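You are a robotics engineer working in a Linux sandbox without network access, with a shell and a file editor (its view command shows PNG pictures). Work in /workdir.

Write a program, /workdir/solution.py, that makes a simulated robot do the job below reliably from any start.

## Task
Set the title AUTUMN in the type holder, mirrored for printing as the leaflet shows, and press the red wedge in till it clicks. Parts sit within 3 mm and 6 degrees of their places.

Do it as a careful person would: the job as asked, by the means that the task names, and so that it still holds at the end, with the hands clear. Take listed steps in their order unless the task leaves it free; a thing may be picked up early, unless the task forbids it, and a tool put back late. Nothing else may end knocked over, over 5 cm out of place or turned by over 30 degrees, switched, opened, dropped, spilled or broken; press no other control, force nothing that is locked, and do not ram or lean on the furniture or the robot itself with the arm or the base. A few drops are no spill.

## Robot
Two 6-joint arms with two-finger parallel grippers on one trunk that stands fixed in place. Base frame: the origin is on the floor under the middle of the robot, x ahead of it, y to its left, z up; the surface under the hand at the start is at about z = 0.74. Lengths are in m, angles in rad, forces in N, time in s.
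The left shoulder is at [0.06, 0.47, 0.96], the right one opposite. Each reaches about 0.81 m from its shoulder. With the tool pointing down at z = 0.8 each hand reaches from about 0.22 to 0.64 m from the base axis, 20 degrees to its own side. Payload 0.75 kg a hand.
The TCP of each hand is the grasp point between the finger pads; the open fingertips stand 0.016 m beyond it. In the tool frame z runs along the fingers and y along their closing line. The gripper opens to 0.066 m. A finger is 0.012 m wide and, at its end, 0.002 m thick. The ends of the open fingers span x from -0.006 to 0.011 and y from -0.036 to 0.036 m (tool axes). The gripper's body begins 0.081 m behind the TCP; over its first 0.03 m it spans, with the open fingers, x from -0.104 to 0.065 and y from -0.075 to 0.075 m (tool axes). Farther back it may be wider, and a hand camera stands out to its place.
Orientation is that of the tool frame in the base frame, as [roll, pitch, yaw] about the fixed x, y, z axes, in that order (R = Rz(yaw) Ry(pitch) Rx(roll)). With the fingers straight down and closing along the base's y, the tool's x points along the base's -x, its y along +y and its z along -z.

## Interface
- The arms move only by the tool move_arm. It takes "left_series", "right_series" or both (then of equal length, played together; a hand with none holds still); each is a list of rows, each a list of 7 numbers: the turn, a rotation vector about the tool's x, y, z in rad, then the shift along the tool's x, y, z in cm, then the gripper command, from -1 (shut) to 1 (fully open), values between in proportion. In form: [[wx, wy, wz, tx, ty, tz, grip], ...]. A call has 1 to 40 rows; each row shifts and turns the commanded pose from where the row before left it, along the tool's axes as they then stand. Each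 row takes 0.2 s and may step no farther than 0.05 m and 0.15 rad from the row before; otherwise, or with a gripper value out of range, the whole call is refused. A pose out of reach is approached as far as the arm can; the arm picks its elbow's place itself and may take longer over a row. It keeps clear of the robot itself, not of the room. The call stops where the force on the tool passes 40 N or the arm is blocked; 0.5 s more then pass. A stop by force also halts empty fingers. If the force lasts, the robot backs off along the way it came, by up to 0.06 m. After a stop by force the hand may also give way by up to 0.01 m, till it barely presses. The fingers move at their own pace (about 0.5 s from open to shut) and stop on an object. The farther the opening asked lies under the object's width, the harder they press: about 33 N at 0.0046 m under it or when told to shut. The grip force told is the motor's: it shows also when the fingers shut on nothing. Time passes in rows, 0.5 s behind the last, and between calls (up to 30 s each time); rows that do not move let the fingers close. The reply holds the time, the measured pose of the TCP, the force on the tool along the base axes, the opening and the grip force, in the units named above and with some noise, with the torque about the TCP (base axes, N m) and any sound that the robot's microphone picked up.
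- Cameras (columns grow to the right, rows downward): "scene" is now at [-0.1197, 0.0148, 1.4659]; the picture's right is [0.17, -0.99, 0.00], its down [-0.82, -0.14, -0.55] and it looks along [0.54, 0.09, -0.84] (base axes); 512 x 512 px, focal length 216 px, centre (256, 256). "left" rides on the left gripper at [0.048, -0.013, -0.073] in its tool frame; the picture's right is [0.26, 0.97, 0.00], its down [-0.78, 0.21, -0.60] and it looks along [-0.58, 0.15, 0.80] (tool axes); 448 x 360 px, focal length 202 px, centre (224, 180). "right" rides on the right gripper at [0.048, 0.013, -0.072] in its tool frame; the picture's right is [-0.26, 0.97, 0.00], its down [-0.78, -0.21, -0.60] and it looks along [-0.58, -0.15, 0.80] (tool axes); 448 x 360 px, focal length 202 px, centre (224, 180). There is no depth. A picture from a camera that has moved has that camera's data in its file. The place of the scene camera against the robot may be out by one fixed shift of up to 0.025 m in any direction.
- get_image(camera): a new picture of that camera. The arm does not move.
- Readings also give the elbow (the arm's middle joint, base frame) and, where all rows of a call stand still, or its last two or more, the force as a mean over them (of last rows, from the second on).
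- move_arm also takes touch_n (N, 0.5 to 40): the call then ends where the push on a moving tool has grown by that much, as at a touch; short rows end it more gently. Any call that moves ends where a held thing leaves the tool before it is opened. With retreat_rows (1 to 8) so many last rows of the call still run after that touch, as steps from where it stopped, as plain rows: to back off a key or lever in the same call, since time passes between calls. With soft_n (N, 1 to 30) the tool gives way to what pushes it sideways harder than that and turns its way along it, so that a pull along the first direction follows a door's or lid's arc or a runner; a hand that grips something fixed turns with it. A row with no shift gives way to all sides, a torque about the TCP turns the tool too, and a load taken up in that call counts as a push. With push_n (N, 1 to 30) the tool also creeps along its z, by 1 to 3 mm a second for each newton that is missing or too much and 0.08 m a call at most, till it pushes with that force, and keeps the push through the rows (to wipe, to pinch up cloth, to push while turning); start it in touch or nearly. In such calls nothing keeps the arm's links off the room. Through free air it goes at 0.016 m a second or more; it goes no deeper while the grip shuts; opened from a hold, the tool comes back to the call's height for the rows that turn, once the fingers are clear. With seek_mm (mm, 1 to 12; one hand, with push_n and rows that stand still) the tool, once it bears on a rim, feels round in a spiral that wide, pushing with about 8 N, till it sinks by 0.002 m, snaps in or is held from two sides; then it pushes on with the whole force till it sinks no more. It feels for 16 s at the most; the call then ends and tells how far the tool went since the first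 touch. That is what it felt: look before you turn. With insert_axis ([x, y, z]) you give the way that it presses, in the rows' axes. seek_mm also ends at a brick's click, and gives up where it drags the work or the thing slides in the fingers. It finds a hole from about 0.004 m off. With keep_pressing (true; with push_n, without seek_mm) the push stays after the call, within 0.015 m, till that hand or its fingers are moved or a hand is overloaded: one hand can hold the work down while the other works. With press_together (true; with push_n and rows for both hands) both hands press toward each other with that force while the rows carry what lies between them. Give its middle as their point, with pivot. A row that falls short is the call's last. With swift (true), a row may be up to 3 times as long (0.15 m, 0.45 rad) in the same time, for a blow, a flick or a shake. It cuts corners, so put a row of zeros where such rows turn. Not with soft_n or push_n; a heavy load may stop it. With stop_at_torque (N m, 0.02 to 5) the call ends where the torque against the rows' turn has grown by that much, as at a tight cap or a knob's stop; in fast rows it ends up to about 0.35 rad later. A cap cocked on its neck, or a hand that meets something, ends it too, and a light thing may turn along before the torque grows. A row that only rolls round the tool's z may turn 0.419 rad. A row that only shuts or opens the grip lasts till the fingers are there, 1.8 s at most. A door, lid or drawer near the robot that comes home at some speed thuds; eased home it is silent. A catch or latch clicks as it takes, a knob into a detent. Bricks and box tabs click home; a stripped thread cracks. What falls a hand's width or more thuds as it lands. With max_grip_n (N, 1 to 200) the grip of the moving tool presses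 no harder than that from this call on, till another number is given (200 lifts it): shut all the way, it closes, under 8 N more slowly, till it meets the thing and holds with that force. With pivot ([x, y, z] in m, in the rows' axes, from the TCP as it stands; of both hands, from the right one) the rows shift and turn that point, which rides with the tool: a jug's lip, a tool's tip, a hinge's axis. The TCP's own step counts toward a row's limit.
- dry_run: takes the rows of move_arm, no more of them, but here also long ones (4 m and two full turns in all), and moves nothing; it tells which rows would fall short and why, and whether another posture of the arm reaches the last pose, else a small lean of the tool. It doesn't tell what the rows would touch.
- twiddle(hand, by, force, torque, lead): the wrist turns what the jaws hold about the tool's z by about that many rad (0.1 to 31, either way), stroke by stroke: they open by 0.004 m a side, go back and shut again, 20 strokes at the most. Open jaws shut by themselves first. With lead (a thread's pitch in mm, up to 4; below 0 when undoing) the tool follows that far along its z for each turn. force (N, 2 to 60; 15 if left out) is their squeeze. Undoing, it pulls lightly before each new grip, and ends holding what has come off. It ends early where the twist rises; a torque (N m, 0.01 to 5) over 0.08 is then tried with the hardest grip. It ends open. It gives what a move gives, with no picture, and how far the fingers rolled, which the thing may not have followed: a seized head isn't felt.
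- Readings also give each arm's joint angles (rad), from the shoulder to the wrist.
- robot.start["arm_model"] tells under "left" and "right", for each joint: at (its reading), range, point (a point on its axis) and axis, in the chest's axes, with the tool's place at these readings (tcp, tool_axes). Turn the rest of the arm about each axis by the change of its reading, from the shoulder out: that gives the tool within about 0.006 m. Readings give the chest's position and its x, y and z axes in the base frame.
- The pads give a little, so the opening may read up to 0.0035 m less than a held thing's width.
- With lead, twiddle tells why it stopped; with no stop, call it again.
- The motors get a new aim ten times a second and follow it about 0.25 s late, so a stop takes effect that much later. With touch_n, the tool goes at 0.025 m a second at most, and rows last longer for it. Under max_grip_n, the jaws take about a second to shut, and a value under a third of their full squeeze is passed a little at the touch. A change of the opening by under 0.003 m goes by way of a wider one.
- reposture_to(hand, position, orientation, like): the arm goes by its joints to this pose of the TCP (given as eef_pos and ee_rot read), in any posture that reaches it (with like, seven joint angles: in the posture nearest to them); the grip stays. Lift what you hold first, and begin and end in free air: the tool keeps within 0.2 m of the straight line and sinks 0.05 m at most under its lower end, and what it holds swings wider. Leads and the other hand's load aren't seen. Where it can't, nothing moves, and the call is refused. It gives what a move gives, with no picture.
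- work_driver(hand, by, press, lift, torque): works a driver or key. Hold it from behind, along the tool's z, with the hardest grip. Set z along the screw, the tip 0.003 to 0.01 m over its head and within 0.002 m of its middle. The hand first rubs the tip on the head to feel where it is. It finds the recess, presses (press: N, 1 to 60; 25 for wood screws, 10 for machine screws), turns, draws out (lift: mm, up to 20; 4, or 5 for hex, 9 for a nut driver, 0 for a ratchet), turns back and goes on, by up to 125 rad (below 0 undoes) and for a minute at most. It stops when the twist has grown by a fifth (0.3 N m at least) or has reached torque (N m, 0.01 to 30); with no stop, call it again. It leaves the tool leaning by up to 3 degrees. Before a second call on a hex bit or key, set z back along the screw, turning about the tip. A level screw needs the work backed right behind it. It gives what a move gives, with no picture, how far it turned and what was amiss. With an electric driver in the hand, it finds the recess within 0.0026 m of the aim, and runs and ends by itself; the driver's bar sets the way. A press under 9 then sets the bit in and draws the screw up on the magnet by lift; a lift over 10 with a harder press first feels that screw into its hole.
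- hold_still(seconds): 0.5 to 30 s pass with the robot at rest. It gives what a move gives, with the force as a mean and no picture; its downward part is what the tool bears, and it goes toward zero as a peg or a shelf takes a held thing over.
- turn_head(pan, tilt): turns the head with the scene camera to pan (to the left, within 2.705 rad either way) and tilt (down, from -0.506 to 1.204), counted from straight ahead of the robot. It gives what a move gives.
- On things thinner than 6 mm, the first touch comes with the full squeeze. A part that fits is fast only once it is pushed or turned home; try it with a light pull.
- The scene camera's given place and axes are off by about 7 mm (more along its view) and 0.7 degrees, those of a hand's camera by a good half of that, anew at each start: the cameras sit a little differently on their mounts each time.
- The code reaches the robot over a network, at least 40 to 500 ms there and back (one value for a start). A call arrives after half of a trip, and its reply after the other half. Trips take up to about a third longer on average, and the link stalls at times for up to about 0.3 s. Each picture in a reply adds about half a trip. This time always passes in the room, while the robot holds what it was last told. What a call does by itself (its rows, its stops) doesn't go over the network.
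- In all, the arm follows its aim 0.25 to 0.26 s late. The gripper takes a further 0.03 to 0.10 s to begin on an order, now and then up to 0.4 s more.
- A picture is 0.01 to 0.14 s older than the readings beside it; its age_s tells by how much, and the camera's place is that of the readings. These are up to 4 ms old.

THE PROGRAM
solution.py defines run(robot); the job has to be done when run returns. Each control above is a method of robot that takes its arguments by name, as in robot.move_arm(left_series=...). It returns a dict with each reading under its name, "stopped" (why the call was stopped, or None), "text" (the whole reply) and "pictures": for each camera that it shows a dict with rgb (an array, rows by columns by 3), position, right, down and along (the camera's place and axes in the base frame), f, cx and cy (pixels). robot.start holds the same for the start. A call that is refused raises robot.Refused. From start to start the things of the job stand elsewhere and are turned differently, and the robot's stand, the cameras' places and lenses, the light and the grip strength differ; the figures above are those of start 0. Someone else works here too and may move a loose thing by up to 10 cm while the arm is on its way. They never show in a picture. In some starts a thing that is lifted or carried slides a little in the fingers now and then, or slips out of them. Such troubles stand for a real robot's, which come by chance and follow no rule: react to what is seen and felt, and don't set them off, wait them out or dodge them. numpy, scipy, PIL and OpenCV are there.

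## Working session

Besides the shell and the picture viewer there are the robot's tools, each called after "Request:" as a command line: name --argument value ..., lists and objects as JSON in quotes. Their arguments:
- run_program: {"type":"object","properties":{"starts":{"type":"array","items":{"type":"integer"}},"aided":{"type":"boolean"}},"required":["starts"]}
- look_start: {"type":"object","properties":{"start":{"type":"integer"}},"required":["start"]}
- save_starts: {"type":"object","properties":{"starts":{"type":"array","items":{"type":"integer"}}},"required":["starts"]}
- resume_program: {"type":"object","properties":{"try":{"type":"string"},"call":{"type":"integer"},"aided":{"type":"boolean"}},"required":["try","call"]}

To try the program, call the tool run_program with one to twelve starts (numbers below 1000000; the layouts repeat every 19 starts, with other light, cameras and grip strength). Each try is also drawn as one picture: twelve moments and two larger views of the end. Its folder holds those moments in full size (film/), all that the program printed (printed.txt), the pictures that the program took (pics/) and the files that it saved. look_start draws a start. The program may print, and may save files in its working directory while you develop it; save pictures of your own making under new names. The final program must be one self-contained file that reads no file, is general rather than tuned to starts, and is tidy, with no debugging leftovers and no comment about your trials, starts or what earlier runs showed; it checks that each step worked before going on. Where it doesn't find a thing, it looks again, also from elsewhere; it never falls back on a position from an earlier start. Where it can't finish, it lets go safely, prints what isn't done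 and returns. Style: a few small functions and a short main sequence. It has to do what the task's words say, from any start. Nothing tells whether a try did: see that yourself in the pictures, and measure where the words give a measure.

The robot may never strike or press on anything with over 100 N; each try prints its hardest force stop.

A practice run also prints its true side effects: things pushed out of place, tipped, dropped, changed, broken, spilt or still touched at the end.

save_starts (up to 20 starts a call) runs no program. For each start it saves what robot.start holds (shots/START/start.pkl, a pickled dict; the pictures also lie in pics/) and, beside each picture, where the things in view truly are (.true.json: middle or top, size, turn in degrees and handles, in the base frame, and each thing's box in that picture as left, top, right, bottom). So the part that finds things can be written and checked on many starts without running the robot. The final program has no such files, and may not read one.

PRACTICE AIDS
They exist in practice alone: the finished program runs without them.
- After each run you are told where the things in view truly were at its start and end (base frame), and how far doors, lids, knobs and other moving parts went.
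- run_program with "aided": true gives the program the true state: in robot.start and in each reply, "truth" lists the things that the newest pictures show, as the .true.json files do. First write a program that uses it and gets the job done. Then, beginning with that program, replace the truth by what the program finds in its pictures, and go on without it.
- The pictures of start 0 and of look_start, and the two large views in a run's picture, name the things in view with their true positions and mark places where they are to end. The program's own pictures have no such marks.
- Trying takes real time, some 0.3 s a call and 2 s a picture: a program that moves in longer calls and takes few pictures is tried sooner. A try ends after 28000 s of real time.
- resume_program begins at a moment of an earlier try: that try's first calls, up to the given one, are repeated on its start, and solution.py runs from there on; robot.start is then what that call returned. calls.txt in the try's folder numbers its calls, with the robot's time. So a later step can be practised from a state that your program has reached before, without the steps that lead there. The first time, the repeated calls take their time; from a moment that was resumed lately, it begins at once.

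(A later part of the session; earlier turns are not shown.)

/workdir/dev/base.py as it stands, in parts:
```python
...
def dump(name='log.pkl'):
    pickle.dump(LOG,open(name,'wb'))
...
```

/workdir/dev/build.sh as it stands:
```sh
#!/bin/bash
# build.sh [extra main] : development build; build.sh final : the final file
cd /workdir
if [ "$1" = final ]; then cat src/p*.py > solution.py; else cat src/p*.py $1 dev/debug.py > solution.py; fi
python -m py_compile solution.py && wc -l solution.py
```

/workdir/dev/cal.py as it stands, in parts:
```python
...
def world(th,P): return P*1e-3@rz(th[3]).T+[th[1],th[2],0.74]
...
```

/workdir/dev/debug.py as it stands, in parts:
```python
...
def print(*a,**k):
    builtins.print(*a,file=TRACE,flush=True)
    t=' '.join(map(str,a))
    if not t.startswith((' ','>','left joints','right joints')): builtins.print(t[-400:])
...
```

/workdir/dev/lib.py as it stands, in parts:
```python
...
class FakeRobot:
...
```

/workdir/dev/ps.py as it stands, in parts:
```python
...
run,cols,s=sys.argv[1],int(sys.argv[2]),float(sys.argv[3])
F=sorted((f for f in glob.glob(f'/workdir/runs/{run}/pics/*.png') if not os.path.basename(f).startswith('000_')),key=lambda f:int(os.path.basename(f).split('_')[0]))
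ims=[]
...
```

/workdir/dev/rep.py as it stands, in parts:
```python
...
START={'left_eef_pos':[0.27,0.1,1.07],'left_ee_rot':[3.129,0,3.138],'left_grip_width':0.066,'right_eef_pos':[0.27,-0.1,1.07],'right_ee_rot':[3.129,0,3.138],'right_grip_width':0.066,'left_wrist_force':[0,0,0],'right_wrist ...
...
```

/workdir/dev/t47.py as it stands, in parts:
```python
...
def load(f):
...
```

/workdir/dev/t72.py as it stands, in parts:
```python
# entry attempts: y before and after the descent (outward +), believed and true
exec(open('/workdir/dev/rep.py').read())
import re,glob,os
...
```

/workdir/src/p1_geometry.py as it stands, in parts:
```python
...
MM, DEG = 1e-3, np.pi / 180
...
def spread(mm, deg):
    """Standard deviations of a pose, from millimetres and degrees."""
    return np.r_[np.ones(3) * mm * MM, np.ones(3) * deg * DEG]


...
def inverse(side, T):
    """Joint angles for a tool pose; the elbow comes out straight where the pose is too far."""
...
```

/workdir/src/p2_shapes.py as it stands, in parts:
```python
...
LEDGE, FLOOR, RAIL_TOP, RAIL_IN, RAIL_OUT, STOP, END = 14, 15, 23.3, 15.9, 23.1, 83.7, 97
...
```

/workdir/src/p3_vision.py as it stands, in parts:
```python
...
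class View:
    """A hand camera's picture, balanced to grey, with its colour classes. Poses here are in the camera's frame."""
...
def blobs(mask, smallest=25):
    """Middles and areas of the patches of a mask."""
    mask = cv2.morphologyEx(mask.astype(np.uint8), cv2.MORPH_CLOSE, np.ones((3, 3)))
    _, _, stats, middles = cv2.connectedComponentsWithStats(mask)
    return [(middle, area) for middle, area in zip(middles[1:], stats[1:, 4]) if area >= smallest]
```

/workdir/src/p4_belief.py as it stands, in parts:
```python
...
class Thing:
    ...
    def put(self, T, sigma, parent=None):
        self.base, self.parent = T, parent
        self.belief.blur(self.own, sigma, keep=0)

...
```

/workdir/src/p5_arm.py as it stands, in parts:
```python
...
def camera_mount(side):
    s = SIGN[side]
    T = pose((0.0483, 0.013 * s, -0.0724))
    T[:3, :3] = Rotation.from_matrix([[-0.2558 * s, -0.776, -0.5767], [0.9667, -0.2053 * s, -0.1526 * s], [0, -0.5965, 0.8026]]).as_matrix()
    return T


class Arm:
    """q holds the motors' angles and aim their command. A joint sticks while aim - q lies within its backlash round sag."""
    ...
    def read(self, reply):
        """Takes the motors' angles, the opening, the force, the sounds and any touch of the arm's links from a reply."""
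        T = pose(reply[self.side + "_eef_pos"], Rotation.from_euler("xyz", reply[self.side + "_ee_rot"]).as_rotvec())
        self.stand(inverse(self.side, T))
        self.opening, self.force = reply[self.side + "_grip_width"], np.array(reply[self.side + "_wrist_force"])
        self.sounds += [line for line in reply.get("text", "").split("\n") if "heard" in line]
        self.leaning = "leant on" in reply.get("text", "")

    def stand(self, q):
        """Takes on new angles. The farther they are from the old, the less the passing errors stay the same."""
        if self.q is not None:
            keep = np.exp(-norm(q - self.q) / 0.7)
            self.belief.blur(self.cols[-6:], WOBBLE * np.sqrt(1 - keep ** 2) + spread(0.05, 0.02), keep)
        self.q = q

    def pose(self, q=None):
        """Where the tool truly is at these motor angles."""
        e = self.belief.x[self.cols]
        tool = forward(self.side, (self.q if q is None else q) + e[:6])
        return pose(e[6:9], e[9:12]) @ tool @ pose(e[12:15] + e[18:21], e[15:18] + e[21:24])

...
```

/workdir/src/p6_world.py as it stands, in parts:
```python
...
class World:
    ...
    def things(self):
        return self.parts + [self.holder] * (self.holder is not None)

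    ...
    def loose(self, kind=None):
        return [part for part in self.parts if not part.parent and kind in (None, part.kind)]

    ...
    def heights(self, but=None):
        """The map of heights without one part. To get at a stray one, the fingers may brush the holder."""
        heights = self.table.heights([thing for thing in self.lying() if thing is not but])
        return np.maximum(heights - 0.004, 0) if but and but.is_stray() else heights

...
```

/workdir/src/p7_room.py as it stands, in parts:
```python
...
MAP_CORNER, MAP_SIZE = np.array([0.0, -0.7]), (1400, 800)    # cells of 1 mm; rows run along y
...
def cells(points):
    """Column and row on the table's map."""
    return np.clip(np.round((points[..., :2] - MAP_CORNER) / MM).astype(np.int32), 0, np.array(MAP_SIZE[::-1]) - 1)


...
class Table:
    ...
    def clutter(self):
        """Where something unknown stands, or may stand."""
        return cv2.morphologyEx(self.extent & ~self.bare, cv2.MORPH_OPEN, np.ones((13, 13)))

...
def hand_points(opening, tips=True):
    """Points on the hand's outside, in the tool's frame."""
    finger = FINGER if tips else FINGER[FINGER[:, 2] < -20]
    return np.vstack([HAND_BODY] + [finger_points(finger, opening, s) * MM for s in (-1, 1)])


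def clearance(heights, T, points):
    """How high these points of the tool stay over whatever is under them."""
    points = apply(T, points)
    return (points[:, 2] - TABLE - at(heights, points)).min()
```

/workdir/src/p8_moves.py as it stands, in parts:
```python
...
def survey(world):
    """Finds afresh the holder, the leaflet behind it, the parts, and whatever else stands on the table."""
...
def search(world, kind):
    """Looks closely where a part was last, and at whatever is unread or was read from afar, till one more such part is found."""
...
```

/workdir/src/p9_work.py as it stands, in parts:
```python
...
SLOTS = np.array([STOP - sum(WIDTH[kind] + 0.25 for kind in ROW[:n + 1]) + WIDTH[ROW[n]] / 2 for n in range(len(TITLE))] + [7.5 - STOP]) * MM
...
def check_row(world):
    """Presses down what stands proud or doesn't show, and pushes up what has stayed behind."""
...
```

View /workdir/dev/chk036.png

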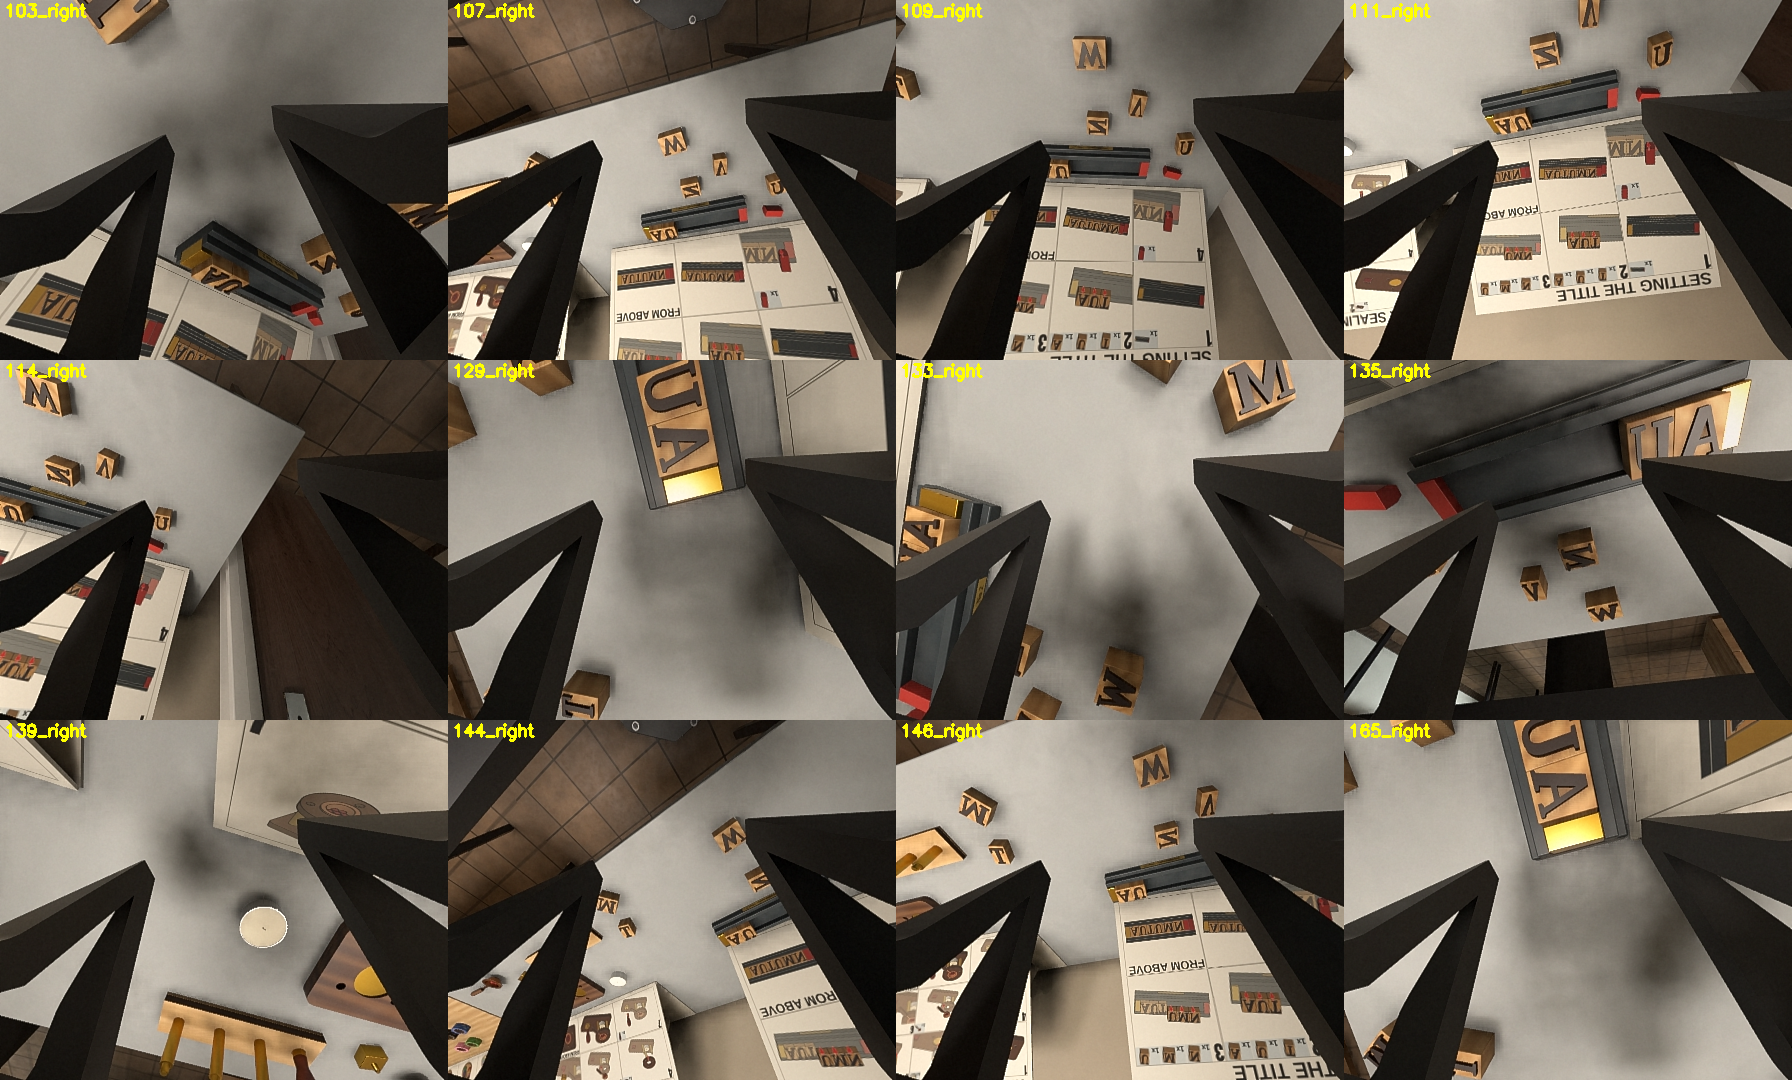

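```bash
cd /workdir; cp solution.py dev/final_v2.py; rm -rf src_bak9; cp -r src src_bak9; cat > solution.py <<'E'
def run(robot):
    print(robot.start["text"])
    for cam in ("scene", "right", "left"):
        robot.get_image(camera=cam)
E
```

```text
(no output)
```

Request:
resume_program --try "036_start720609" --call 112 --aided true

```text
start 720609: the program ran to its end; ended at 266 s after 3 calls; force stops 0; side effects: none; picture: runs/037_start720609/film.png
truly, at the start (base frame, m): type holder middle [0.54, -0.118, 0.753], turned -89.0 degrees; letter-a type block middle [0.364, 0.052, 0.752], turned -61.0 degrees; letter-u type block middle [0.487, -0.317, 0.752], turned -120.0 degrees; letter-t type block middle [0.428, -0.28, 0.752], turned 60.0 degrees; letter-u type block middle [0.491, 0.03, 0.752], turned 99.0 degrees; letter-m type block middle [0.363, -0.334, 0.752], turned -143.0 degrees; letter-n type block middle [0.463, -0.108, 0.752], turned 0.0 degrees; locking wedge middle [0.553, 0.026, 0.75], turned -15.0 degrees; stove pillar middle [0.396, -0.431, 0.773], turned -90.0 degrees; stove pillar middle [0.396, -0.477, 0.773], turned -90.0 degrees; letter-w type block middle [0.376, -0.117, 0.752], turned -86.0 degrees; letter-v type block middle [0.431, -0.055, 0.752], turned -95.0 degrees; stove pillar middle [0.396, -0.523, 0.773], turned -90.0 degrees; pillar rack middle [0.396, -0.5, 0.746], turned -90.0 degrees; tealight middle [0.536, -0.475, 0.747], turned -90.0 degrees; seal handle middle [0.396, -0.569, 0.777], turned -90.0 degrees
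truly, at the end (base frame, m): type holder middle [0.54, -0.118, 0.753], turned -89.0 degrees; letter-a type block middle [0.54, -0.189, 0.766], turned -89.0 degrees; letter-u type block middle [0.54, -0.165, 0.766], turned -90.0 degrees; letter-t type block middle [0.425, -0.347, 0.752], turned 74.0 degrees; letter-u type block middle [0.491, 0.03, 0.752], turned 99.0 degrees; letter-m type block middle [0.363, -0.334, 0.752], turned -143.0 degrees; letter-n type block middle [0.463, -0.108, 0.752], turned 0.0 degrees; locking wedge middle [0.553, 0.026, 0.75], turned -15.0 degrees; type leaflet middle [0.686, -0.016, 0.873], turned -95.0 degrees; tealight middle [0.536, -0.475, 0.747], turned -90.0 degrees; letter-v type block middle [0.431, -0.055, 0.752], turned -95.0 degrees; letter-w type block middle [0.376, -0.117, 0.752], turned -86.0 degrees; stove pillar middle [0.396, -0.431, 0.773], turned -90.0 degrees; stove pillar middle [0.396, -0.477, 0.773], turned -90.0 degrees; pillar rack middle [0.396, -0.5, 0.746], turned -90.0 degrees; stove pillar middle [0.396, -0.523, 0.773], turned -90.0 degrees
truly, parts that move: door lever turns from 0 (shut) to 40 (open) degrees: -0 at the start, -0 to -0 on the way, -0 at the end
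time_s: 264.8
left_eef_pos: [0.2702, 0.3617, 0.9579]
left_ee_rot: [-3.114, 0.04, 3.119]
left_wrist_force: [0.6, -0.7, -0.1]
left_torque: [0.01, -0.01, 0.0]
left_grip_width: 0.066
left_grasp_force: 0.1
left_joint angles: [0.469, -0.375, 0.0, 2.299, 0.009, 1.171, 0.442]
left_elbow: [0.0108, 0.495, 1.2609]
right_eef_pos: [0.6324, -0.2386, 0.8277]
right_ee_rot: [-2.8, 0.256, -1.918]
right_wrist_force: [-0.7, 0.6, -1.2]
right_torque: [0.04, -0.23, 0.03]
right_grip_width: 0.066
right_grasp_force: 0.0
right_joint angles: [0.401, 0.808, 0.0, 1.154, -0.079, 0.759, -0.733]
right_elbow: [0.298, -0.3689, 1.1241]
right joints allow a turn about the tool's z of: [3.665, -2.269]
chest position: [-0.0001, 0.0, 0.96]
chest axes: [[1.0, 0.0001, 0.0], [-0.0001, 1.0, 0.0], [0.0, 0.0, 1.0]]
head pan, tilt: [-0.3, 0.782]
stops so far: 1
stopped in row 37 (right hand): the arm was blocked (hand on something outside); the commanded pose is now the measured one
```

```bash
cd /workdir; cp dev/final_v2.py solution.py; ls runs/037_start720609/pics | tail; python - <<'E'
import glob,cv2,numpy as np,os
d='runs/037_start720609/pics/'
sc=sorted(glob.glob(d+'*scene.png'))[-1]; r=sorted(glob.glob(d+'*right.png'))[-1]; l=sorted(glob.glob(d+'*left.png'))[-1]
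a=cv2.resize(cv2.imread(sc)[130:370,130:430],None,fx=3,fy=3,interpolation=cv2.INTER_CUBIC)
b=cv2.resize(cv2.imread(r),None,fx=2,fy=2,interpolation=cv2.INTER_CUBIC)
cv2.imwrite('dev/chk037.png',np.hstack([a,b]))
E
cat runs/037_start720609/pics/*right.true.json | head -c 1500
```

```text
143_scene.json
143_scene.png
144_right.json
144_right.png
145_left.json
145_left.pngcat: 'runs/037_start720609/pics/*right.true.json': No such file or directory
```

View /workdir/dev/chk037.png

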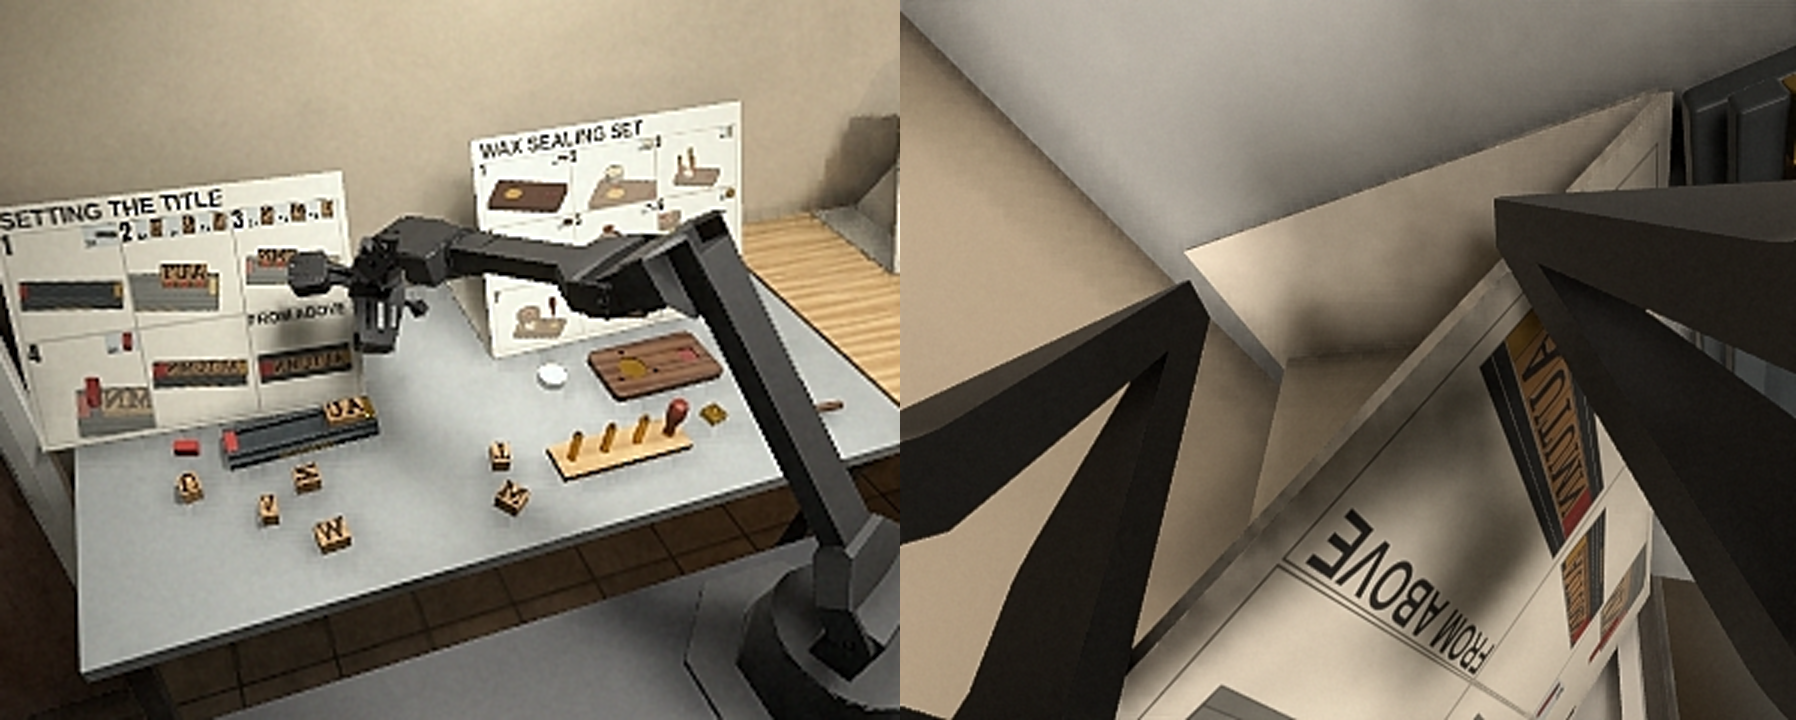

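```bash
cd /workdir; python - <<'E'
import json,glob
for p in glob.glob('shots/*/**/*.true.json',recursive=True):
    s=int(p.split('/')[1])
    if s%19==720609%19:
        t=json.load(open(p))
        t=t if isinstance(t,list) else t.get('things',t)
        for x in t:
            if 'leaflet' in str(x.get('name')): print(p,x)
E
echo $((720609%19)); cat dev/debug.py; cat dev/rep.py; dev/build.sh
```

```text
shots/15/pics/000_scene.true.json {'name': 'type leaflet', 'centre': [0.693, -0.107, 0.873], 'size': [0.42, 0.193, 0.265], 'yaw': -91.0, 'tilt': 0, 'foot_top_z': [0.74, 1.005], 'box': [206, 167, 323, 253]}
shots/15/pics/000_right.true.json {'name': 'type leaflet', 'centre': [0.693, -0.107, 0.873], 'size': [0.42, 0.193, 0.265], 'yaw': -91.0, 'tilt': 0, 'foot_top_z': [0.74, 1.005], 'box': [211, 176, 432, 339]}
shots/15/pics/000_left.true.json {'name': 'type leaflet', 'centre': [0.693, -0.107, 0.873], 'size': [0.42, 0.193, 0.265], 'yaw': -91.0, 'tilt': 0, 'foot_top_z': [0.74, 1.005], 'box': [0, 193, 195, 360]}
15


# ======================================================== development only
import pickle, time, os, traceback
np.set_printoptions(suppress=True, linewidth=200, precision=3)
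import builtins
TRACE=open('trace.txt','w')
def print(*a,**k):
    builtins.print(*a,file=TRACE,flush=True)
    t=' '.join(map(str,a))
    if not t.startswith((' ','>','left joints','right joints')): builtins.print(t[-400:])
def draw(w,arm,view,rgb,s=2):
    o=cv2.resize(np.ascontiguousarray((255*(rgb/255.)**0.7).astype(np.uint8)),None,fx=s,fy=s,interpolation=cv2.INTER_CUBIC)
    c,_=cv2.findContours(cv2.resize(view.free,None,fx=s,fy=s,interpolation=0),cv2.RETR_LIST,cv2.CHAIN_APPROX_SIMPLE); cv2.drawContours(o,c,-1,(0,0,255),1)
    for t in w.things():
        T=inv(arm.camera())@t.pose()
        e,ol=visible_edges(view,t.shape,T,w.blockers(arm,t),t.parent is not arm)
        for p in view.project(apply(T,e[:,:2].mean(1))): cv2.circle(o,tuple(int(x) for x in ((p+.5)*s-.5)*16),16,(0,255,0) if t.seen else (255,0,255),-1,cv2.LINE_AA,4)
        if len(e):
            p=view.project(T[:3,3])*s; f=DBG['fits'].get(id(t))
            cv2.putText(o,t.kind+(' %.2f'%f.matched if f else ''),(int(np.clip(p[0],0,800))+20,int(np.clip(p[1],40,700))-20),0,0.6,(255,255,0),2)
    return o
DBG=dict(n=0,calls=0,fits={},truth=None,log=[])
def mmdeg(g): return '['+' '.join('%.1f'%x for x in g/spread(1,1))+']'
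def snapshot(w):
    return pickle.dumps(dict(x=w.belief.x,P=w.belief.P.astype(np.float64),active=w.active and w.active.side,
        arms=[{k:v for k,v in vars(a).items() if k not in('belief','robot','reply','sounds')} for a in w.arms],
        things=[dict({k:v for k,v in vars(t).items() if k not in('belief','parent','grip')},grip=getattr(t,'grip',None) and (t.grip.arm.side,*t.grip[1:]),parent=t.parent and (t.parent.side if isinstance(t.parent,Arm) else 'holder')) for t in w.things()]))
_vinit=View.__init__
def vinit(v,pic): _vinit(v,pic); v.pic=pic; v.fits={}; v.call=DBG['calls']; v.truth=DBG['truth']; DBG['view']=v
View.__init__=vinit
_winit=World.__init__
def winit(w,r): _winit(w,r); DBG['world']=w
World.__init__=winit
_bf=best_fit
def best_fit(*a,**k): DBG['last']=_bf(*a,**k); return DBG['last']
_fo=World.follow
def fo(w,view,arm,t):
    DBG['last']=None; DBG['view']=view; r=_fo(w,view,arm,t)
    if DBG['last'] is not None: view.fits[id(t)]=DBG['last']
    return r
World.follow=fo
_ab=World.absorb
def ab(w,arm,t,fit): DBG['view'].fits[id(t)]=fit; return _ab(w,arm,t,fit)
World.absorb=ab
_me=World.measure_fingers
def me(w,v,arm):
    x=w.belief.x[arm.mount_cols].copy(); wide=np.trace(w.belief.P[np.ix_(arm.mount_cols[:3],arm.mount_cols[:3])])>(3*MM)**2; _me(w,v,arm)
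    if wide: print('fingers',arm.side,'call',DBG['calls'],mmdeg(w.belief.x[arm.mount_cols]),'measured' if np.abs(x-w.belief.x[arm.mount_cols]).max()>1e-7 else 'NOT MEASURED')
World.measure_fingers=me
_mf=World.mask_fingers
def mf(w,v,arm): DBG['view']=v; _mf(w,v,arm)
World.mask_fingers=mf
_study=World.study
def study(w,view,arm):
    n=DBG['n']; DBG['n']+=1; t0=time.time(); pic=view.pic; DBG['view']=view; view.tool=arm.pose(); view.before=snapshot(w)
    DBG['log'].append(dict(n=n,call=view.call,side=arm.side,before=view.before,truth=view.truth,png=cv2.imencode('.png',pic['rgb'])[1],f=pic['f'],cx=pic['cx'],cy=pic['cy']))
    _study(w,view,arm); F=DBG['fits']=view.fits
    print('  look',n,'call',view.call,arm.side[0],'%.1fs'%(time.time()-t0),' '.join('%s%s%.2f/%d'%(t.kind,'+' if t.seen else '-',F[id(t)].matched,F[id(t)].count) for t in w.things() if id(t) in F and F[id(t)].count),'jump',mmdeg(gap(view.tool,arm.pose())),
        *['| held in holder '+mmdeg(gap(w.holder.pose(),t.pose()))+' in hand '+mmdeg(w.belief.x[t.own]) for t in w.held(arm) if w.holder and norm(t.pose()[:2,3]-w.holder.pose()[:2,3])<0.09])
    cv2.imwrite('v%03d.jpg'%n,draw(w,arm,view,pic['rgb'])[...,::-1],[cv2.IMWRITE_JPEG_QUALITY,88])
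World.study=study
class Spy:
    def __init__(s,r): s.r=r; s.start=r.start; s.Refused=r.Refused
    def __getattr__(s,name):
        def f(**kw):
            out=getattr(s.r,name)(**kw); DBG['calls']+=1
            if out.get('truth'): DBG['truth']=out['truth']
            odd=[l for l in out.get('text','').split('\n') if not l.startswith(('left_','right_','left j','right j','time_s','chest','head pan','stops so far')) and name!='get_image']
            if out.get('stopped') or odd: print('!! call',DBG['calls'],str(odd)[:200])
            return out
        return f
_cr=check_row
def check_row(w):
    n=DBG['n']; _cr(w)
    print('  row',w.row_checked,*['%s%s'%(p.kind[0],mmdeg(gap(np.eye(4),p.local()))) for p in w.row()])
_fih=World.find_in_hand
def fih(w,view,arm,p):
    T=p.local(); _fih(w,view,arm,p); print('!! find_in_hand look',DBG['n']-1,p.kind,p.seen,mmdeg(gap(T,p.local())))
World.find_in_hand=fih
_rs=World.stray_guesses
def rs(w,view,arm,kind,place):
    out=_rs(w,view,arm,kind,place); print('  strays look',DBG['n']-1,kind,len(out)); return out
World.stray_guesses=rs
_ww=which_way_up
def which_way_up(*a):
    s,T,d=_ww(*a); print('  way up %.1f at %s up %s z %s'%(s,T[:3,3],T[2,:3].round(2),T[:3,2].round(2))); return s,T,d
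_settle=Arm.settle
def settle(a,target,point=np.eye(4),*k,**kw):
    c=DBG['calls']; e0=gap(target,a.pose()@point); r=_settle(a,target,point,*k,**kw)
    if VERBOSE: print('    settle',DBG['calls']-c,'' if np.abs(gap(target,a.pose()@point)/k[0]).max()<1 else 'FAIL','from',mmdeg(e0),'to',mmdeg(gap(target,a.pose()@point)),'F',a.force)
    return r
Arm.settle=settle
_follow=Arm.follow
def follow(a,path,*k,**kw):
    q0,a0=a.q,a.aim; _follow(a,path,*k,**kw)
    DBG['moves'].append((DBG['calls'],a.side,q0,path,a.q,a0,a.aim,a.sag.copy()))
    if VERBOSE>1: print('      follow ask',((path[-1]-q0)*1e3).round(1),'miss',((a.q-path[-1])*1e3).round(1),'play',((a.aim-a.q-a.sag)*1e3).round().astype(int))
Arm.follow=follow
DBG['moves']=[]
VERBOSE=2
def traced(name):
    f=globals().get(name)
    if f is None: return
    def g(*a,**k):
        print('>',name,'call',DBG['calls'],*[np.array(x)*1e3 if type(x) is tuple else x.kind if isinstance(x,Thing) else ('%s lean %d open %d'%(x.arm.side,round(np.degrees(np.arcsin(np.clip(x.tool[2,0],-1,1)))),x.opening*1e3)) if type(x).__name__=='Grip' else x if isinstance(x,str) else x[:3,3] if getattr(x,'shape',None)==(4,4) else '' for x in a])
        try: return f(*a,**k)
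        except Setback as e:
            print('  SETBACK in',name,':',e); raise
    globals()[name]=g
for _n in('survey','search','pick','put_down','set_part','poke','press_down','carry','recover','find_stray','withdraw','look_at','plan','press_wedge','check_row'): traced(_n)
def dreport(w):
    for t in w.things():
        T=t.pose(); print('  ',t.kind,T[:3,3],'yaw %.1f'%np.degrees(np.arctan2(T[1,0],T[0,0])),'clar %d'%t.clarity,'in holder '+mmdeg(gap(np.eye(4),t.local())) if t.parent and t.parent is w.holder else '')
    for a in w.arms:
        e=w.belief.x[a.cols]; print(' ',a.side,'joints',(e[:6]/DEG).round(1),'base',mmdeg(e[6:12]),'tool',mmdeg(e[12:18]),'mount',mmdeg(w.belief.x[a.mount_cols]))
_run=run
def run(robot):
    t0=time.time()
    try: _run(Spy(robot))
    except Exception: print('CRASH',traceback.format_exc())
    w=DBG.get('world')
    if w:
        dreport(w); m=np.dstack([np.clip(w.heights()*3000,0,255),w.table.roomy*60,np.clip(w.heights()*3000,0,255)]).astype(np.uint8)
        cv2.imwrite('map.png',np.ascontiguousarray(m[200:1200,150:750].transpose(1,0,2)[::-1,::-1]))
        pickle.dump(dict(log=DBG['log'],table=dict(leaflet=w.table.leaflet.astype(np.float16),roomy=w.table.roomy,bare=w.table.bare,extent=w.table.extent),moves=DBG['moves'],end=snapshot(w)),open('log.pkl','wb'))
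    print('latched',w.latched(),'row',''.join(p.kind[0] for p in w.row()),'done: calls',DBG['calls'],'looks',DBG['n'],'real %.0fs'%(time.time()-t0))
# replay of new-format logs
exec(open('/workdir/dev/lib.py').read())
import json
def loadlog(run): return pickle.load(open(f'/workdir/runs/{run}/log.pkl','rb'))
START={'left_eef_pos':[0.27,0.1,1.07],'left_ee_rot':[3.129,0,3.138],'left_grip_width':0.066,'right_eef_pos':[0.27,-0.1,1.07],'right_ee_rot':[3.129,0,3.138],'right_grip_width':0.066,'left_wrist_force':[0,0,0],'right_wrist_force':[0,0,0]}
def restore(b,L=None):
    s=pickle.loads(b); w=World(FakeRobot(START)); w.belief.x,w.belief.P=s['x'].copy(),s['P'].copy()
    for a,d in zip(w.arms,s['arms']): vars(a).update(d)
    ts=[]; w.active=s.get('active') and w.arms[s['active']=='right']
    for d in s['things']:
        t=Thing.__new__(Thing); vars(t).update(d); t.belief=w.belief; ts.append(t)
        if t.kind=='holder': w.holder=t
        else: w.parts.append(t)
    for t in ts:
        if getattr(t,'grip',None): t.grip=Grip(w.arms[t.grip[0]=='right'],*t.grip[1:])
        t.parent={None:None,'holder':w.holder,'left':w.arms[0],'right':w.arms[1]}[t.parent]
    if L is not None and 'table' in L: vars(w.table).update({k:v.astype(np.float32 if k=='leaflet' else np.uint8) for k,v in L['table'].items()})
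    return w
def pic(e): return dict(rgb=cv2.imdecode(e['png'],1),f=e['f'],cx=e['cx'],cy=e['cy'])
def armof(w,e): return w.arms[e['side']=='right']
1691 solution.py
```

Request:
run_program --starts '[720609]' --aided true

```text
start 720609: the program ran to its end; ended at 796 s after 380 calls; force stops 0; side effects: none; picture: runs/038_start720609/film.png
truly, at the start (base frame, m): type holder middle [0.54, -0.118, 0.753], turned -89.0 degrees; letter-a type block middle [0.364, 0.052, 0.752], turned -61.0 degrees; letter-u type block middle [0.487, -0.317, 0.752], turned -120.0 degrees; letter-t type block middle [0.428, -0.28, 0.752], turned 60.0 degrees; letter-u type block middle [0.491, 0.03, 0.752], turned 99.0 degrees; letter-m type block middle [0.363, -0.334, 0.752], turned -143.0 degrees; letter-n type block middle [0.463, -0.108, 0.752], turned 0.0 degrees; locking wedge middle [0.553, 0.026, 0.75], turned -15.0 degrees; stove pillar middle [0.396, -0.431, 0.773], turned -90.0 degrees; stove pillar middle [0.396, -0.477, 0.773], turned -90.0 degrees; letter-w type block middle [0.376, -0.117, 0.752], turned -86.0 degrees; letter-v type block middle [0.431, -0.055, 0.752], turned -95.0 degrees; stove pillar middle [0.396, -0.523, 0.773], turned -90.0 degrees; pillar rack middle [0.396, -0.5, 0.746], turned -90.0 degrees; tealight middle [0.536, -0.475, 0.747], turned -90.0 degrees; seal handle middle [0.396, -0.569, 0.777], turned -90.0 degrees
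truly, at the end (base frame, m): type holder middle [0.54, -0.118, 0.753], turned -89.0 degrees; letter-a type block middle [0.541, -0.189, 0.766], turned -89.0 degrees; letter-u type block middle [0.541, -0.165, 0.766], turned -89.0 degrees; letter-t type block middle [0.54, -0.143, 0.766], turned -89.0 degrees; letter-u type block middle [0.54, -0.121, 0.766], turned -89.0 degrees; letter-m type block middle [0.539, -0.094, 0.766], turned -89.0 degrees; letter-n type block middle [0.539, -0.064, 0.766], turned -89.0 degrees; locking wedge middle [0.539, -0.043, 0.764], turned -89.0 degrees; stove pillar middle [0.396, -0.431, 0.773], turned -90.0 degrees; stove pillar middle [0.396, -0.477, 0.773], turned -90.0 degrees; pillar rack middle [0.396, -0.5, 0.746], turned -90.0 degrees; seal handle middle [0.396, -0.569, 0.777], turned -90.0 degrees; letter-w type block middle [0.376, -0.117, 0.752], turned -86.0 degrees; tealight middle [0.536, -0.475, 0.747], turned -90.0 degrees; door lever middle [0.656, 0.362, 1.021], turned to -0.0 degrees (shut 0.0, open 40.0); square seal head middle [0.411, -0.65, 0.75], turned -78.0 degrees
truly, parts that move: door lever turns from 0 (shut) to 40 (open) degrees: -0 at the start, -0 to -0 on the way, -0 at the end
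fingers left call 9 [1.0 -3.4 2.9 0.1 -0.1 0.2] measured
fingers right call 18 [1.4 6.0 11.5 -0.4 -0.2 0.3] measured
Setback: the wedge isn't where it was.
!! call 374 ['heard: snap']
AUTUMN is set and the wedge has clicked in.
latched True row AUTUMNw done: calls 380 looks 92 real 966s
```

```bash
cd /workdir; cp dev/final_v2.py solution.py; cat dev/lib.py | head -60; cat runs/036_start720609/pics/107_right.json; echo; cat runs/037_start720609/pics/144_right.json
```

```text
import sys,glob,pickle,time
sys.path.insert(0,'/workdir/dev')
from sheet import *
for f in sorted(glob.glob('/workdir/src/p*.py')): exec(compile(open(f).read(),f,'exec'))
np.set_printoptions(suppress=True,linewidth=200,precision=3)
class FakeRobot:
    def __init__(s,start): s.start=start
def draw(w,arm,view,rgb,s=2):
    o=cv2.resize(np.ascontiguousarray((255*(rgb/255.)**0.7).astype(np.uint8)),None,fx=s,fy=s,interpolation=cv2.INTER_CUBIC)
    c,_=cv2.findContours(cv2.resize(view.free,None,fx=s,fy=s,interpolation=0),cv2.RETR_LIST,cv2.CHAIN_APPROX_SIMPLE); cv2.drawContours(o,c,-1,(0,0,255),1)
    for t in w.things():
        T=inv(arm.camera())@t.pose()
        e,ol=visible_edges(view,t.shape,T,w.blockers(arm,t),t.parent is not arm)
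        for p in view.project(apply(T,e[:,:2].mean(1))): cv2.circle(o,tuple(int(x) for x in ((p+.5)*s-.5)*16),16,(0,255,0) if t.seen else (255,0,255),-1,cv2.LINE_AA,4)
        if len(e):
            p=view.project(T[:3,3])*s; f=getattr(t,'fit',None)
            cv2.putText(o,t.kind+(' %.2f'%f.matched if f else ''),(int(p[0])+20,int(p[1])-20),0,0.6,(255,255,0),2)
    return o
def report(w,truth):
    for t in w.things():
        T=t.pose(); nm='type holder' if t.kind=='holder' else 'locking wedge' if t.kind=='wedge' else f'letter-{t.kind.lower()} type block'
        c=[x for x in truth if x['name']==nm]
        if not c: print('  ',t.kind,T[:3,3],'not in truth'); continue
        c=min(c,key=lambda x:norm(T[:2,3]-x['centre'][:2])); a=(np.degrees(np.arctan2(T[1,0],T[0,0]))-c['yaw']+180)%360-180
        print('  ',t.kind,T[:3,3],'err mm',((T[:2,3]-c['centre'][:2])*1e3).round(1),'deg %.1f'%a,'clar %d'%t.clarity)
{"position": [0.2476, -0.0771, 1.0347], "right": [0.3571, 0.934, 0.0145], "down": [0.7899, -0.3102, 0.529], "along": [0.4986, -0.1776, -0.8485], "f": 202.3, "cx": 224.0, "cy": 180.0, "age_s": 0.035}
{"position": [0.5766, -0.2862, 0.8767], "right": [-0.7442, 0.6203, -0.2479], "down": [0.1957, 0.5571, 0.807], "along": [0.6386, 0.5521, -0.536], "f": 202.3, "cx": 224.0, "cy": 180.0, "age_s": 0.04}
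```

```bash
cd /workdir; cat > dev/off.py <<'E'
# offline replay of a try from its saved pictures alone
exec(open('/workdir/dev/rep.py').read())
import os
def campose(j):
    T=np.eye(4); T[:3,:3]=Rotation.from_matrix(np.array([j['right'],j['down'],j['along']]).T).as_matrix(); T[:3,3]=j['position']; return T
class Tape:
    def __init__(s,run):
        s.d=f'/workdir/runs/{run}/pics/'
        s.names=[os.path.basename(p)[:-5] for p in sorted(glob.glob(s.d+'*.json')) if 'scene' not in p and 'true' not in p and not os.path.basename(p).startswith('000')]
        s.i=0; s.paths=[]
    def seek(s,name): s.i=s.names.index(name)
    def photo(s,w,arm):
        n=s.names[s.i]; s.i+=1; assert n.endswith(arm.side),(n,arm.side)
        j=json.load(open(s.d+n+'.json'))
        arm.stand(inverse(arm.side,campose(j)@inv(camera_mount(arm.side)))); arm.aim=arm.q.copy(); arm.opening=0.066
        s.last=dict(rgb=cv2.imread(s.d+n+'.png')[...,::-1].copy(),f=j['f'],cx=j['cx'],cy=j['cy'])
        v=View(s.last); v.pic=s.last; v.name=n
        return v
def install(tape):
    World.photo=lambda w,arm: tape.photo(w,arm)
    def follow(a,path,pace=0.03):
        tape.paths.append((a,[a.q]+list(path))); a.stand(path[-1]); a.aim=a.q.copy()
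    Arm.follow=follow
def foot(w):
    L=w.table.leaflet
    return [(y,round(float(np.argmax(L[int((y+0.7)*1000)]>0))/1000,3)) for y in (-0.5,-0.3,-0.1,0.1)]
def mapimg(w):
    h=w.heights(); m=np.dstack([np.clip(h*1500,0,255),w.table.roomy*60+w.table.extent*40,np.clip(h*1500,0,255)]).astype(np.uint8)
    return m
def showmap(m): return np.ascontiguousarray(m[100:1100,150:800].transpose(1,0,2)[::-1,::-1])
E
cat > dev/t80.py <<'E'
exec(open('/workdir/dev/off.py').read())
tape=Tape('036_start720609'); install(tape)
w=World(FakeRobot(START))
survey(w); print('first',foot(w),[(p.kind,p.pose()[:2,3]) for p in w.things()]); m1=mapimg(w)
# put A and U in the row
for kind,x in (('A',SLOTS[0]),('U',SLOTS[1])):
    p=min(w.loose(kind),key=lambda p:p.pose()[1,3]); p.put(pose((x,0,FLOOR*MM)),spread(1,1),w.holder)
w.last_place=w.loose('T')[0].pose()[:3,3]
w.setbacks=1; w.active=w.arms[1]; tape.seek('107_right')
survey(w); print('second',foot(w),[(p.kind,p.pose()[:2,3],p.clarity) for p in w.things()]); m2=mapimg(w)
print('clutter',[(MAP_CORNER+m*MM,a) for m,a in blobs(w.table.clutter())])
check_row(w)
_la=look_at
def look_at(world,point,*a,**k):
    print('look at',point,a,k); n=len(tape.paths)
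    try: return _la(world,point,*a,**k)
    finally:
        H=world.heights()
        for arm,path in tape.paths[n:]:
            qs=np.vstack([np.linspace(a,b,20) for a,b in zip(path,path[1:])])
            print('   ',arm.side,[arm.pose(q)[:3,3] for q in path],'room %.3f'%min(clearance(H,arm.pose(q),hand_points(0.066)) for q in qs))
            cv2.polylines(m2,[cells(np.array([arm.pose(q)[:3,3] for q in qs]))],False,(0,255,255),1)
try: search(w,'T')
except Exception as e: print(repr(e))
cv2.imwrite('/workdir/dev/o.png',np.vstack([showmap(m1),showmap(m2)]))
E
python dev/t80.py
```

```text
first [(-0.5, 0.604), (-0.3, 0.61), (-0.1, 0.616), (0.1, 0.622)] [('A', array([0.361, 0.047])), ('V', array([ 0.427, -0.061])), ('W', array([ 0.372, -0.123])), ('T', array([ 0.423, -0.289])), ('U', array([0.488, 0.024])), ('wedge', array([0.55, 0.02])), ('N', array([ 0.46 , -0.115])), ('U', array([ 0.483, -0.327])), ('holder', array([ 0.535, -0.126]))]
second [(-0.5, 0.614), (-0.3, 0.614), (-0.1, 0.613), (0.1, 0.613)] [('A', array([ 0.534, -0.193]), np.float64(1114.3821568764295)), ('U', array([ 0.534, -0.168]), np.float64(646.3612201967102)), ('W', array([ 0.37, -0.12]), np.float64(903.0130989815278)), ('V', array([ 0.426, -0.057]), np.float64(574.157749243909)), ('N', array([ 0.458, -0.111]), np.float64(867.3048405646999)), ('wedge', array([0.55 , 0.025]), np.float64(460.62552152444846)), ('U', array([0.488, 0.028]), np.float64(803.3333359991368)), ('holder', array([ 0.534, -0.122]), 0)]
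clutter [(array([ 0.45 , -0.556]), np.int32(77319)), (array([ 0.601, -0.424]), np.int32(484))]
look at [ 0.423 -0.289  0.74 ] (1,) {}
    right [array([ 0.525, -0.225,  0.806]), array([ 0.525, -0.225,  0.821]), array([ 0.525, -0.225,  0.821]), array([ 0.403, -0.249,  0.832]), array([ 0.403, -0.249,  0.832]), array([ 0.403, -0.249,  0.817])] room 0.019
look at [ 0.535 -0.123  0.74 ] (1,) {}
    right [array([ 0.403, -0.249,  0.819]), array([ 0.403, -0.249,  0.819]), array([ 0.403, -0.249,  0.819]), array([ 0.538, -0.121,  0.828]), array([ 0.538, -0.121,  0.828]), array([ 0.538, -0.121,  0.828])] room 0.033
look at [ 0.601 -0.424] (1,) {}
    right [array([ 0.535, -0.122,  0.824]), array([ 0.535, -0.122,  0.854]), array([ 0.535, -0.122,  0.854]), array([ 0.579, -0.435,  0.857]), array([ 0.579, -0.435,  0.857]), array([ 0.579, -0.435,  0.827])] room 0.031
look at [0.549 0.025] (1,) {}
    right [array([ 0.584, -0.434,  0.829]), array([ 0.584, -0.434,  0.829]), array([ 0.584, -0.434,  0.829]), array([0.51 , 0.004, 0.817]), array([0.51 , 0.004, 0.817]), array([0.51 , 0.004, 0.817])] room 0.019
```

```bash
cd /workdir; ls runs | sed 's/_.*//' | sort | uniq -c | tr '\n' ' '; grep -l -i leaflet dev/t*.py | tr '\n' ' '; cat > dev/t81.py <<'E'
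exec(open('/workdir/dev/off.py').read())
LEAF={};HOLD={}
for p in glob.glob('/workdir/shots/*/pics/*.true.json'):
    s=int(p.split('/')[3])
    for x in json.load(open(p)):
        if x['name']=='type leaflet': LEAF[s%19]=x
        if x['name']=='type holder': HOLD[s%19]=x
pickle.dump((LEAF,HOLD),open('/workdir/dev/leaf.pkl','wb'))
for k in sorted(LEAF): print(k,LEAF[k]['centre'],LEAF[k]['size'],LEAF[k]['yaw'],HOLD[k]['centre'],HOLD[k]['yaw'],'foot-holder %.3f'%(LEAF[k]['centre'][0]-LEAF[k]['size'][1]/2-HOLD[k]['centre'][0]))
E
python dev/t81.py; nproc
```

```text
      1 002       1 003       1 004       1 006       1 007       4 008       3 009       3 010       1 011       1 012       1 013       1 014       3 015       1 016       6 017       8 018       9 019       3 020       4 021       8 022       8 023       6 024      10 025      10 026       1 027      10 028       6 029       6 030       1 031       6 032      12 033      12 034      12 035      12 036       1 037       1 038 dev/t15.py dev/t3.py dev/t30.py dev/t4.py dev/t46.py dev/t47.py dev/t54.py dev/t55.py dev/t56.py 2Traceback (most recent call last):
  File "/workdir/dev/t81.py", line 6, in <module>
    if x['name']=='type leaflet': LEAF[s%19]=x
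       ~^^^^^^^^
TypeError: string indices must be integers, not 'str'
```

```bash
cd /workdir; sed -i "s/for x in json.load(open(p)):/for x in json.load(open(p))['things']:/" dev/t81.py; python dev/t81.py || head -c 600 shots/15/pics/000_scene.true.json; cat dev/t56.py
```

```text
1 [0.597, -0.126, 0.873] [0.42, 0.193, 0.265] -89.0 [0.408, -0.037, 0.753] 89.0 foot-holder 0.092
3 [0.644, -0.055, 0.873] [0.42, 0.193, 0.265] -88.0 [0.481, -0.049, 0.753] -86.0 foot-holder 0.067
6 [0.627, 0.046, 0.873] [0.42, 0.193, 0.265] -90.0 [0.444, 0.094, 0.753] -88.0 foot-holder 0.086
8 [0.645, -0.095, 0.873] [0.42, 0.193, 0.265] -90.0 [0.479, -0.117, 0.753] -99.0 foot-holder 0.070
9 [0.645, 0.055, 0.873] [0.42, 0.193, 0.265] -90.0 [0.476, 0.064, 0.753] -75.0 foot-holder 0.073
11 [0.691, 0.024, 0.873] [0.42, 0.193, 0.265] -92.0 [0.519, 0.04, 0.753] -81.0 foot-holder 0.075
12 [0.639, 0.057, 0.873] [0.42, 0.193, 0.265] -89.0 [0.48, 0.098, 0.753] -95.0 foot-holder 0.062
13 [0.645, -0.045, 0.873] [0.42, 0.193, 0.265] -90.0 [0.475, -0.003, 0.753] 72.0 foot-holder 0.074
15 [0.693, -0.107, 0.873] [0.42, 0.193, 0.265] -91.0 [0.54, -0.118, 0.753] -89.0 foot-holder 0.056
16 [0.692, -0.009, 0.873] [0.42, 0.193, 0.265] -88.0 [0.507, 0.046, 0.753] -82.0 foot-holder 0.088
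18 [0.644, -0.038, 0.873] [0.42, 0.193, 0.265] -92.0 [0.491, -0.002, 0.753] -89.0 foot-holder 0.056
# the table's maps from survey pictures alone
exec(open('/workdir/dev/rep.py').read())
import glob,re
from multiprocessing import Pool
def one(job):
    run,n=job; L=loadlog(run); w=restore(L['log'][n+6]['before']); tb=w.table; tb.leaflet=L['table']['leaflet'].astype(np.float32)
    st=int(run.split('start')[1])%19
    V=[t for c in ('scene','left','right') for t in json.load(open(f'shots/{st}/pics/000_{c}.true.json'))['things'] if 'letter-v' in t['name']][0]['centre']
    for e in L['log'][n:n+6]:
        w=restore(e['before']); w.table=tb; a=armof(w,e); v=View(pic(e)); w.mask_fingers(v,a); w.study(v,a)
    r,c=np.nonzero(tb.roomy); y=r*MM+MAP_CORNER[1]-V[1]; x=c*MM-V[0]
    m=np.dstack([tb.bare*100,tb.roomy*200,(tb.leaflet>0)*100]).astype(np.uint8)
    return f'{run} {n}: left {y.max():.3f} front {x.min():.3f} area {len(r)//1000}',cv2.resize(np.ascontiguousarray(m[200:1300,100:650].transpose(1,0,2)[::-1,::-1]),None,fx=0.24,fy=0.24,interpolation=cv2.INTER_AREA)
jobs=[]
for f in sorted(glob.glob('runs/02[2-4]_*/trace.txt')):
    n=0;k=0
    for l in open(f):
        if l.startswith('  look '): n=int(l.split()[1])+1
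        if l.startswith('> survey'):
            k+=1
            if k<=3: jobs.append((f.split('/')[1],n))
with Pool(4) as p: out=p.map(one,jobs)
for t,_ in out: print(t)
ims=[m for _,m in out]; ims+= [ims[0]*0]*(-len(ims)%6)
cv2.imwrite('pics/a.png',np.vstack([np.hstack(ims[i:i+6]) for i in range(0,len(ims),6)]))
```

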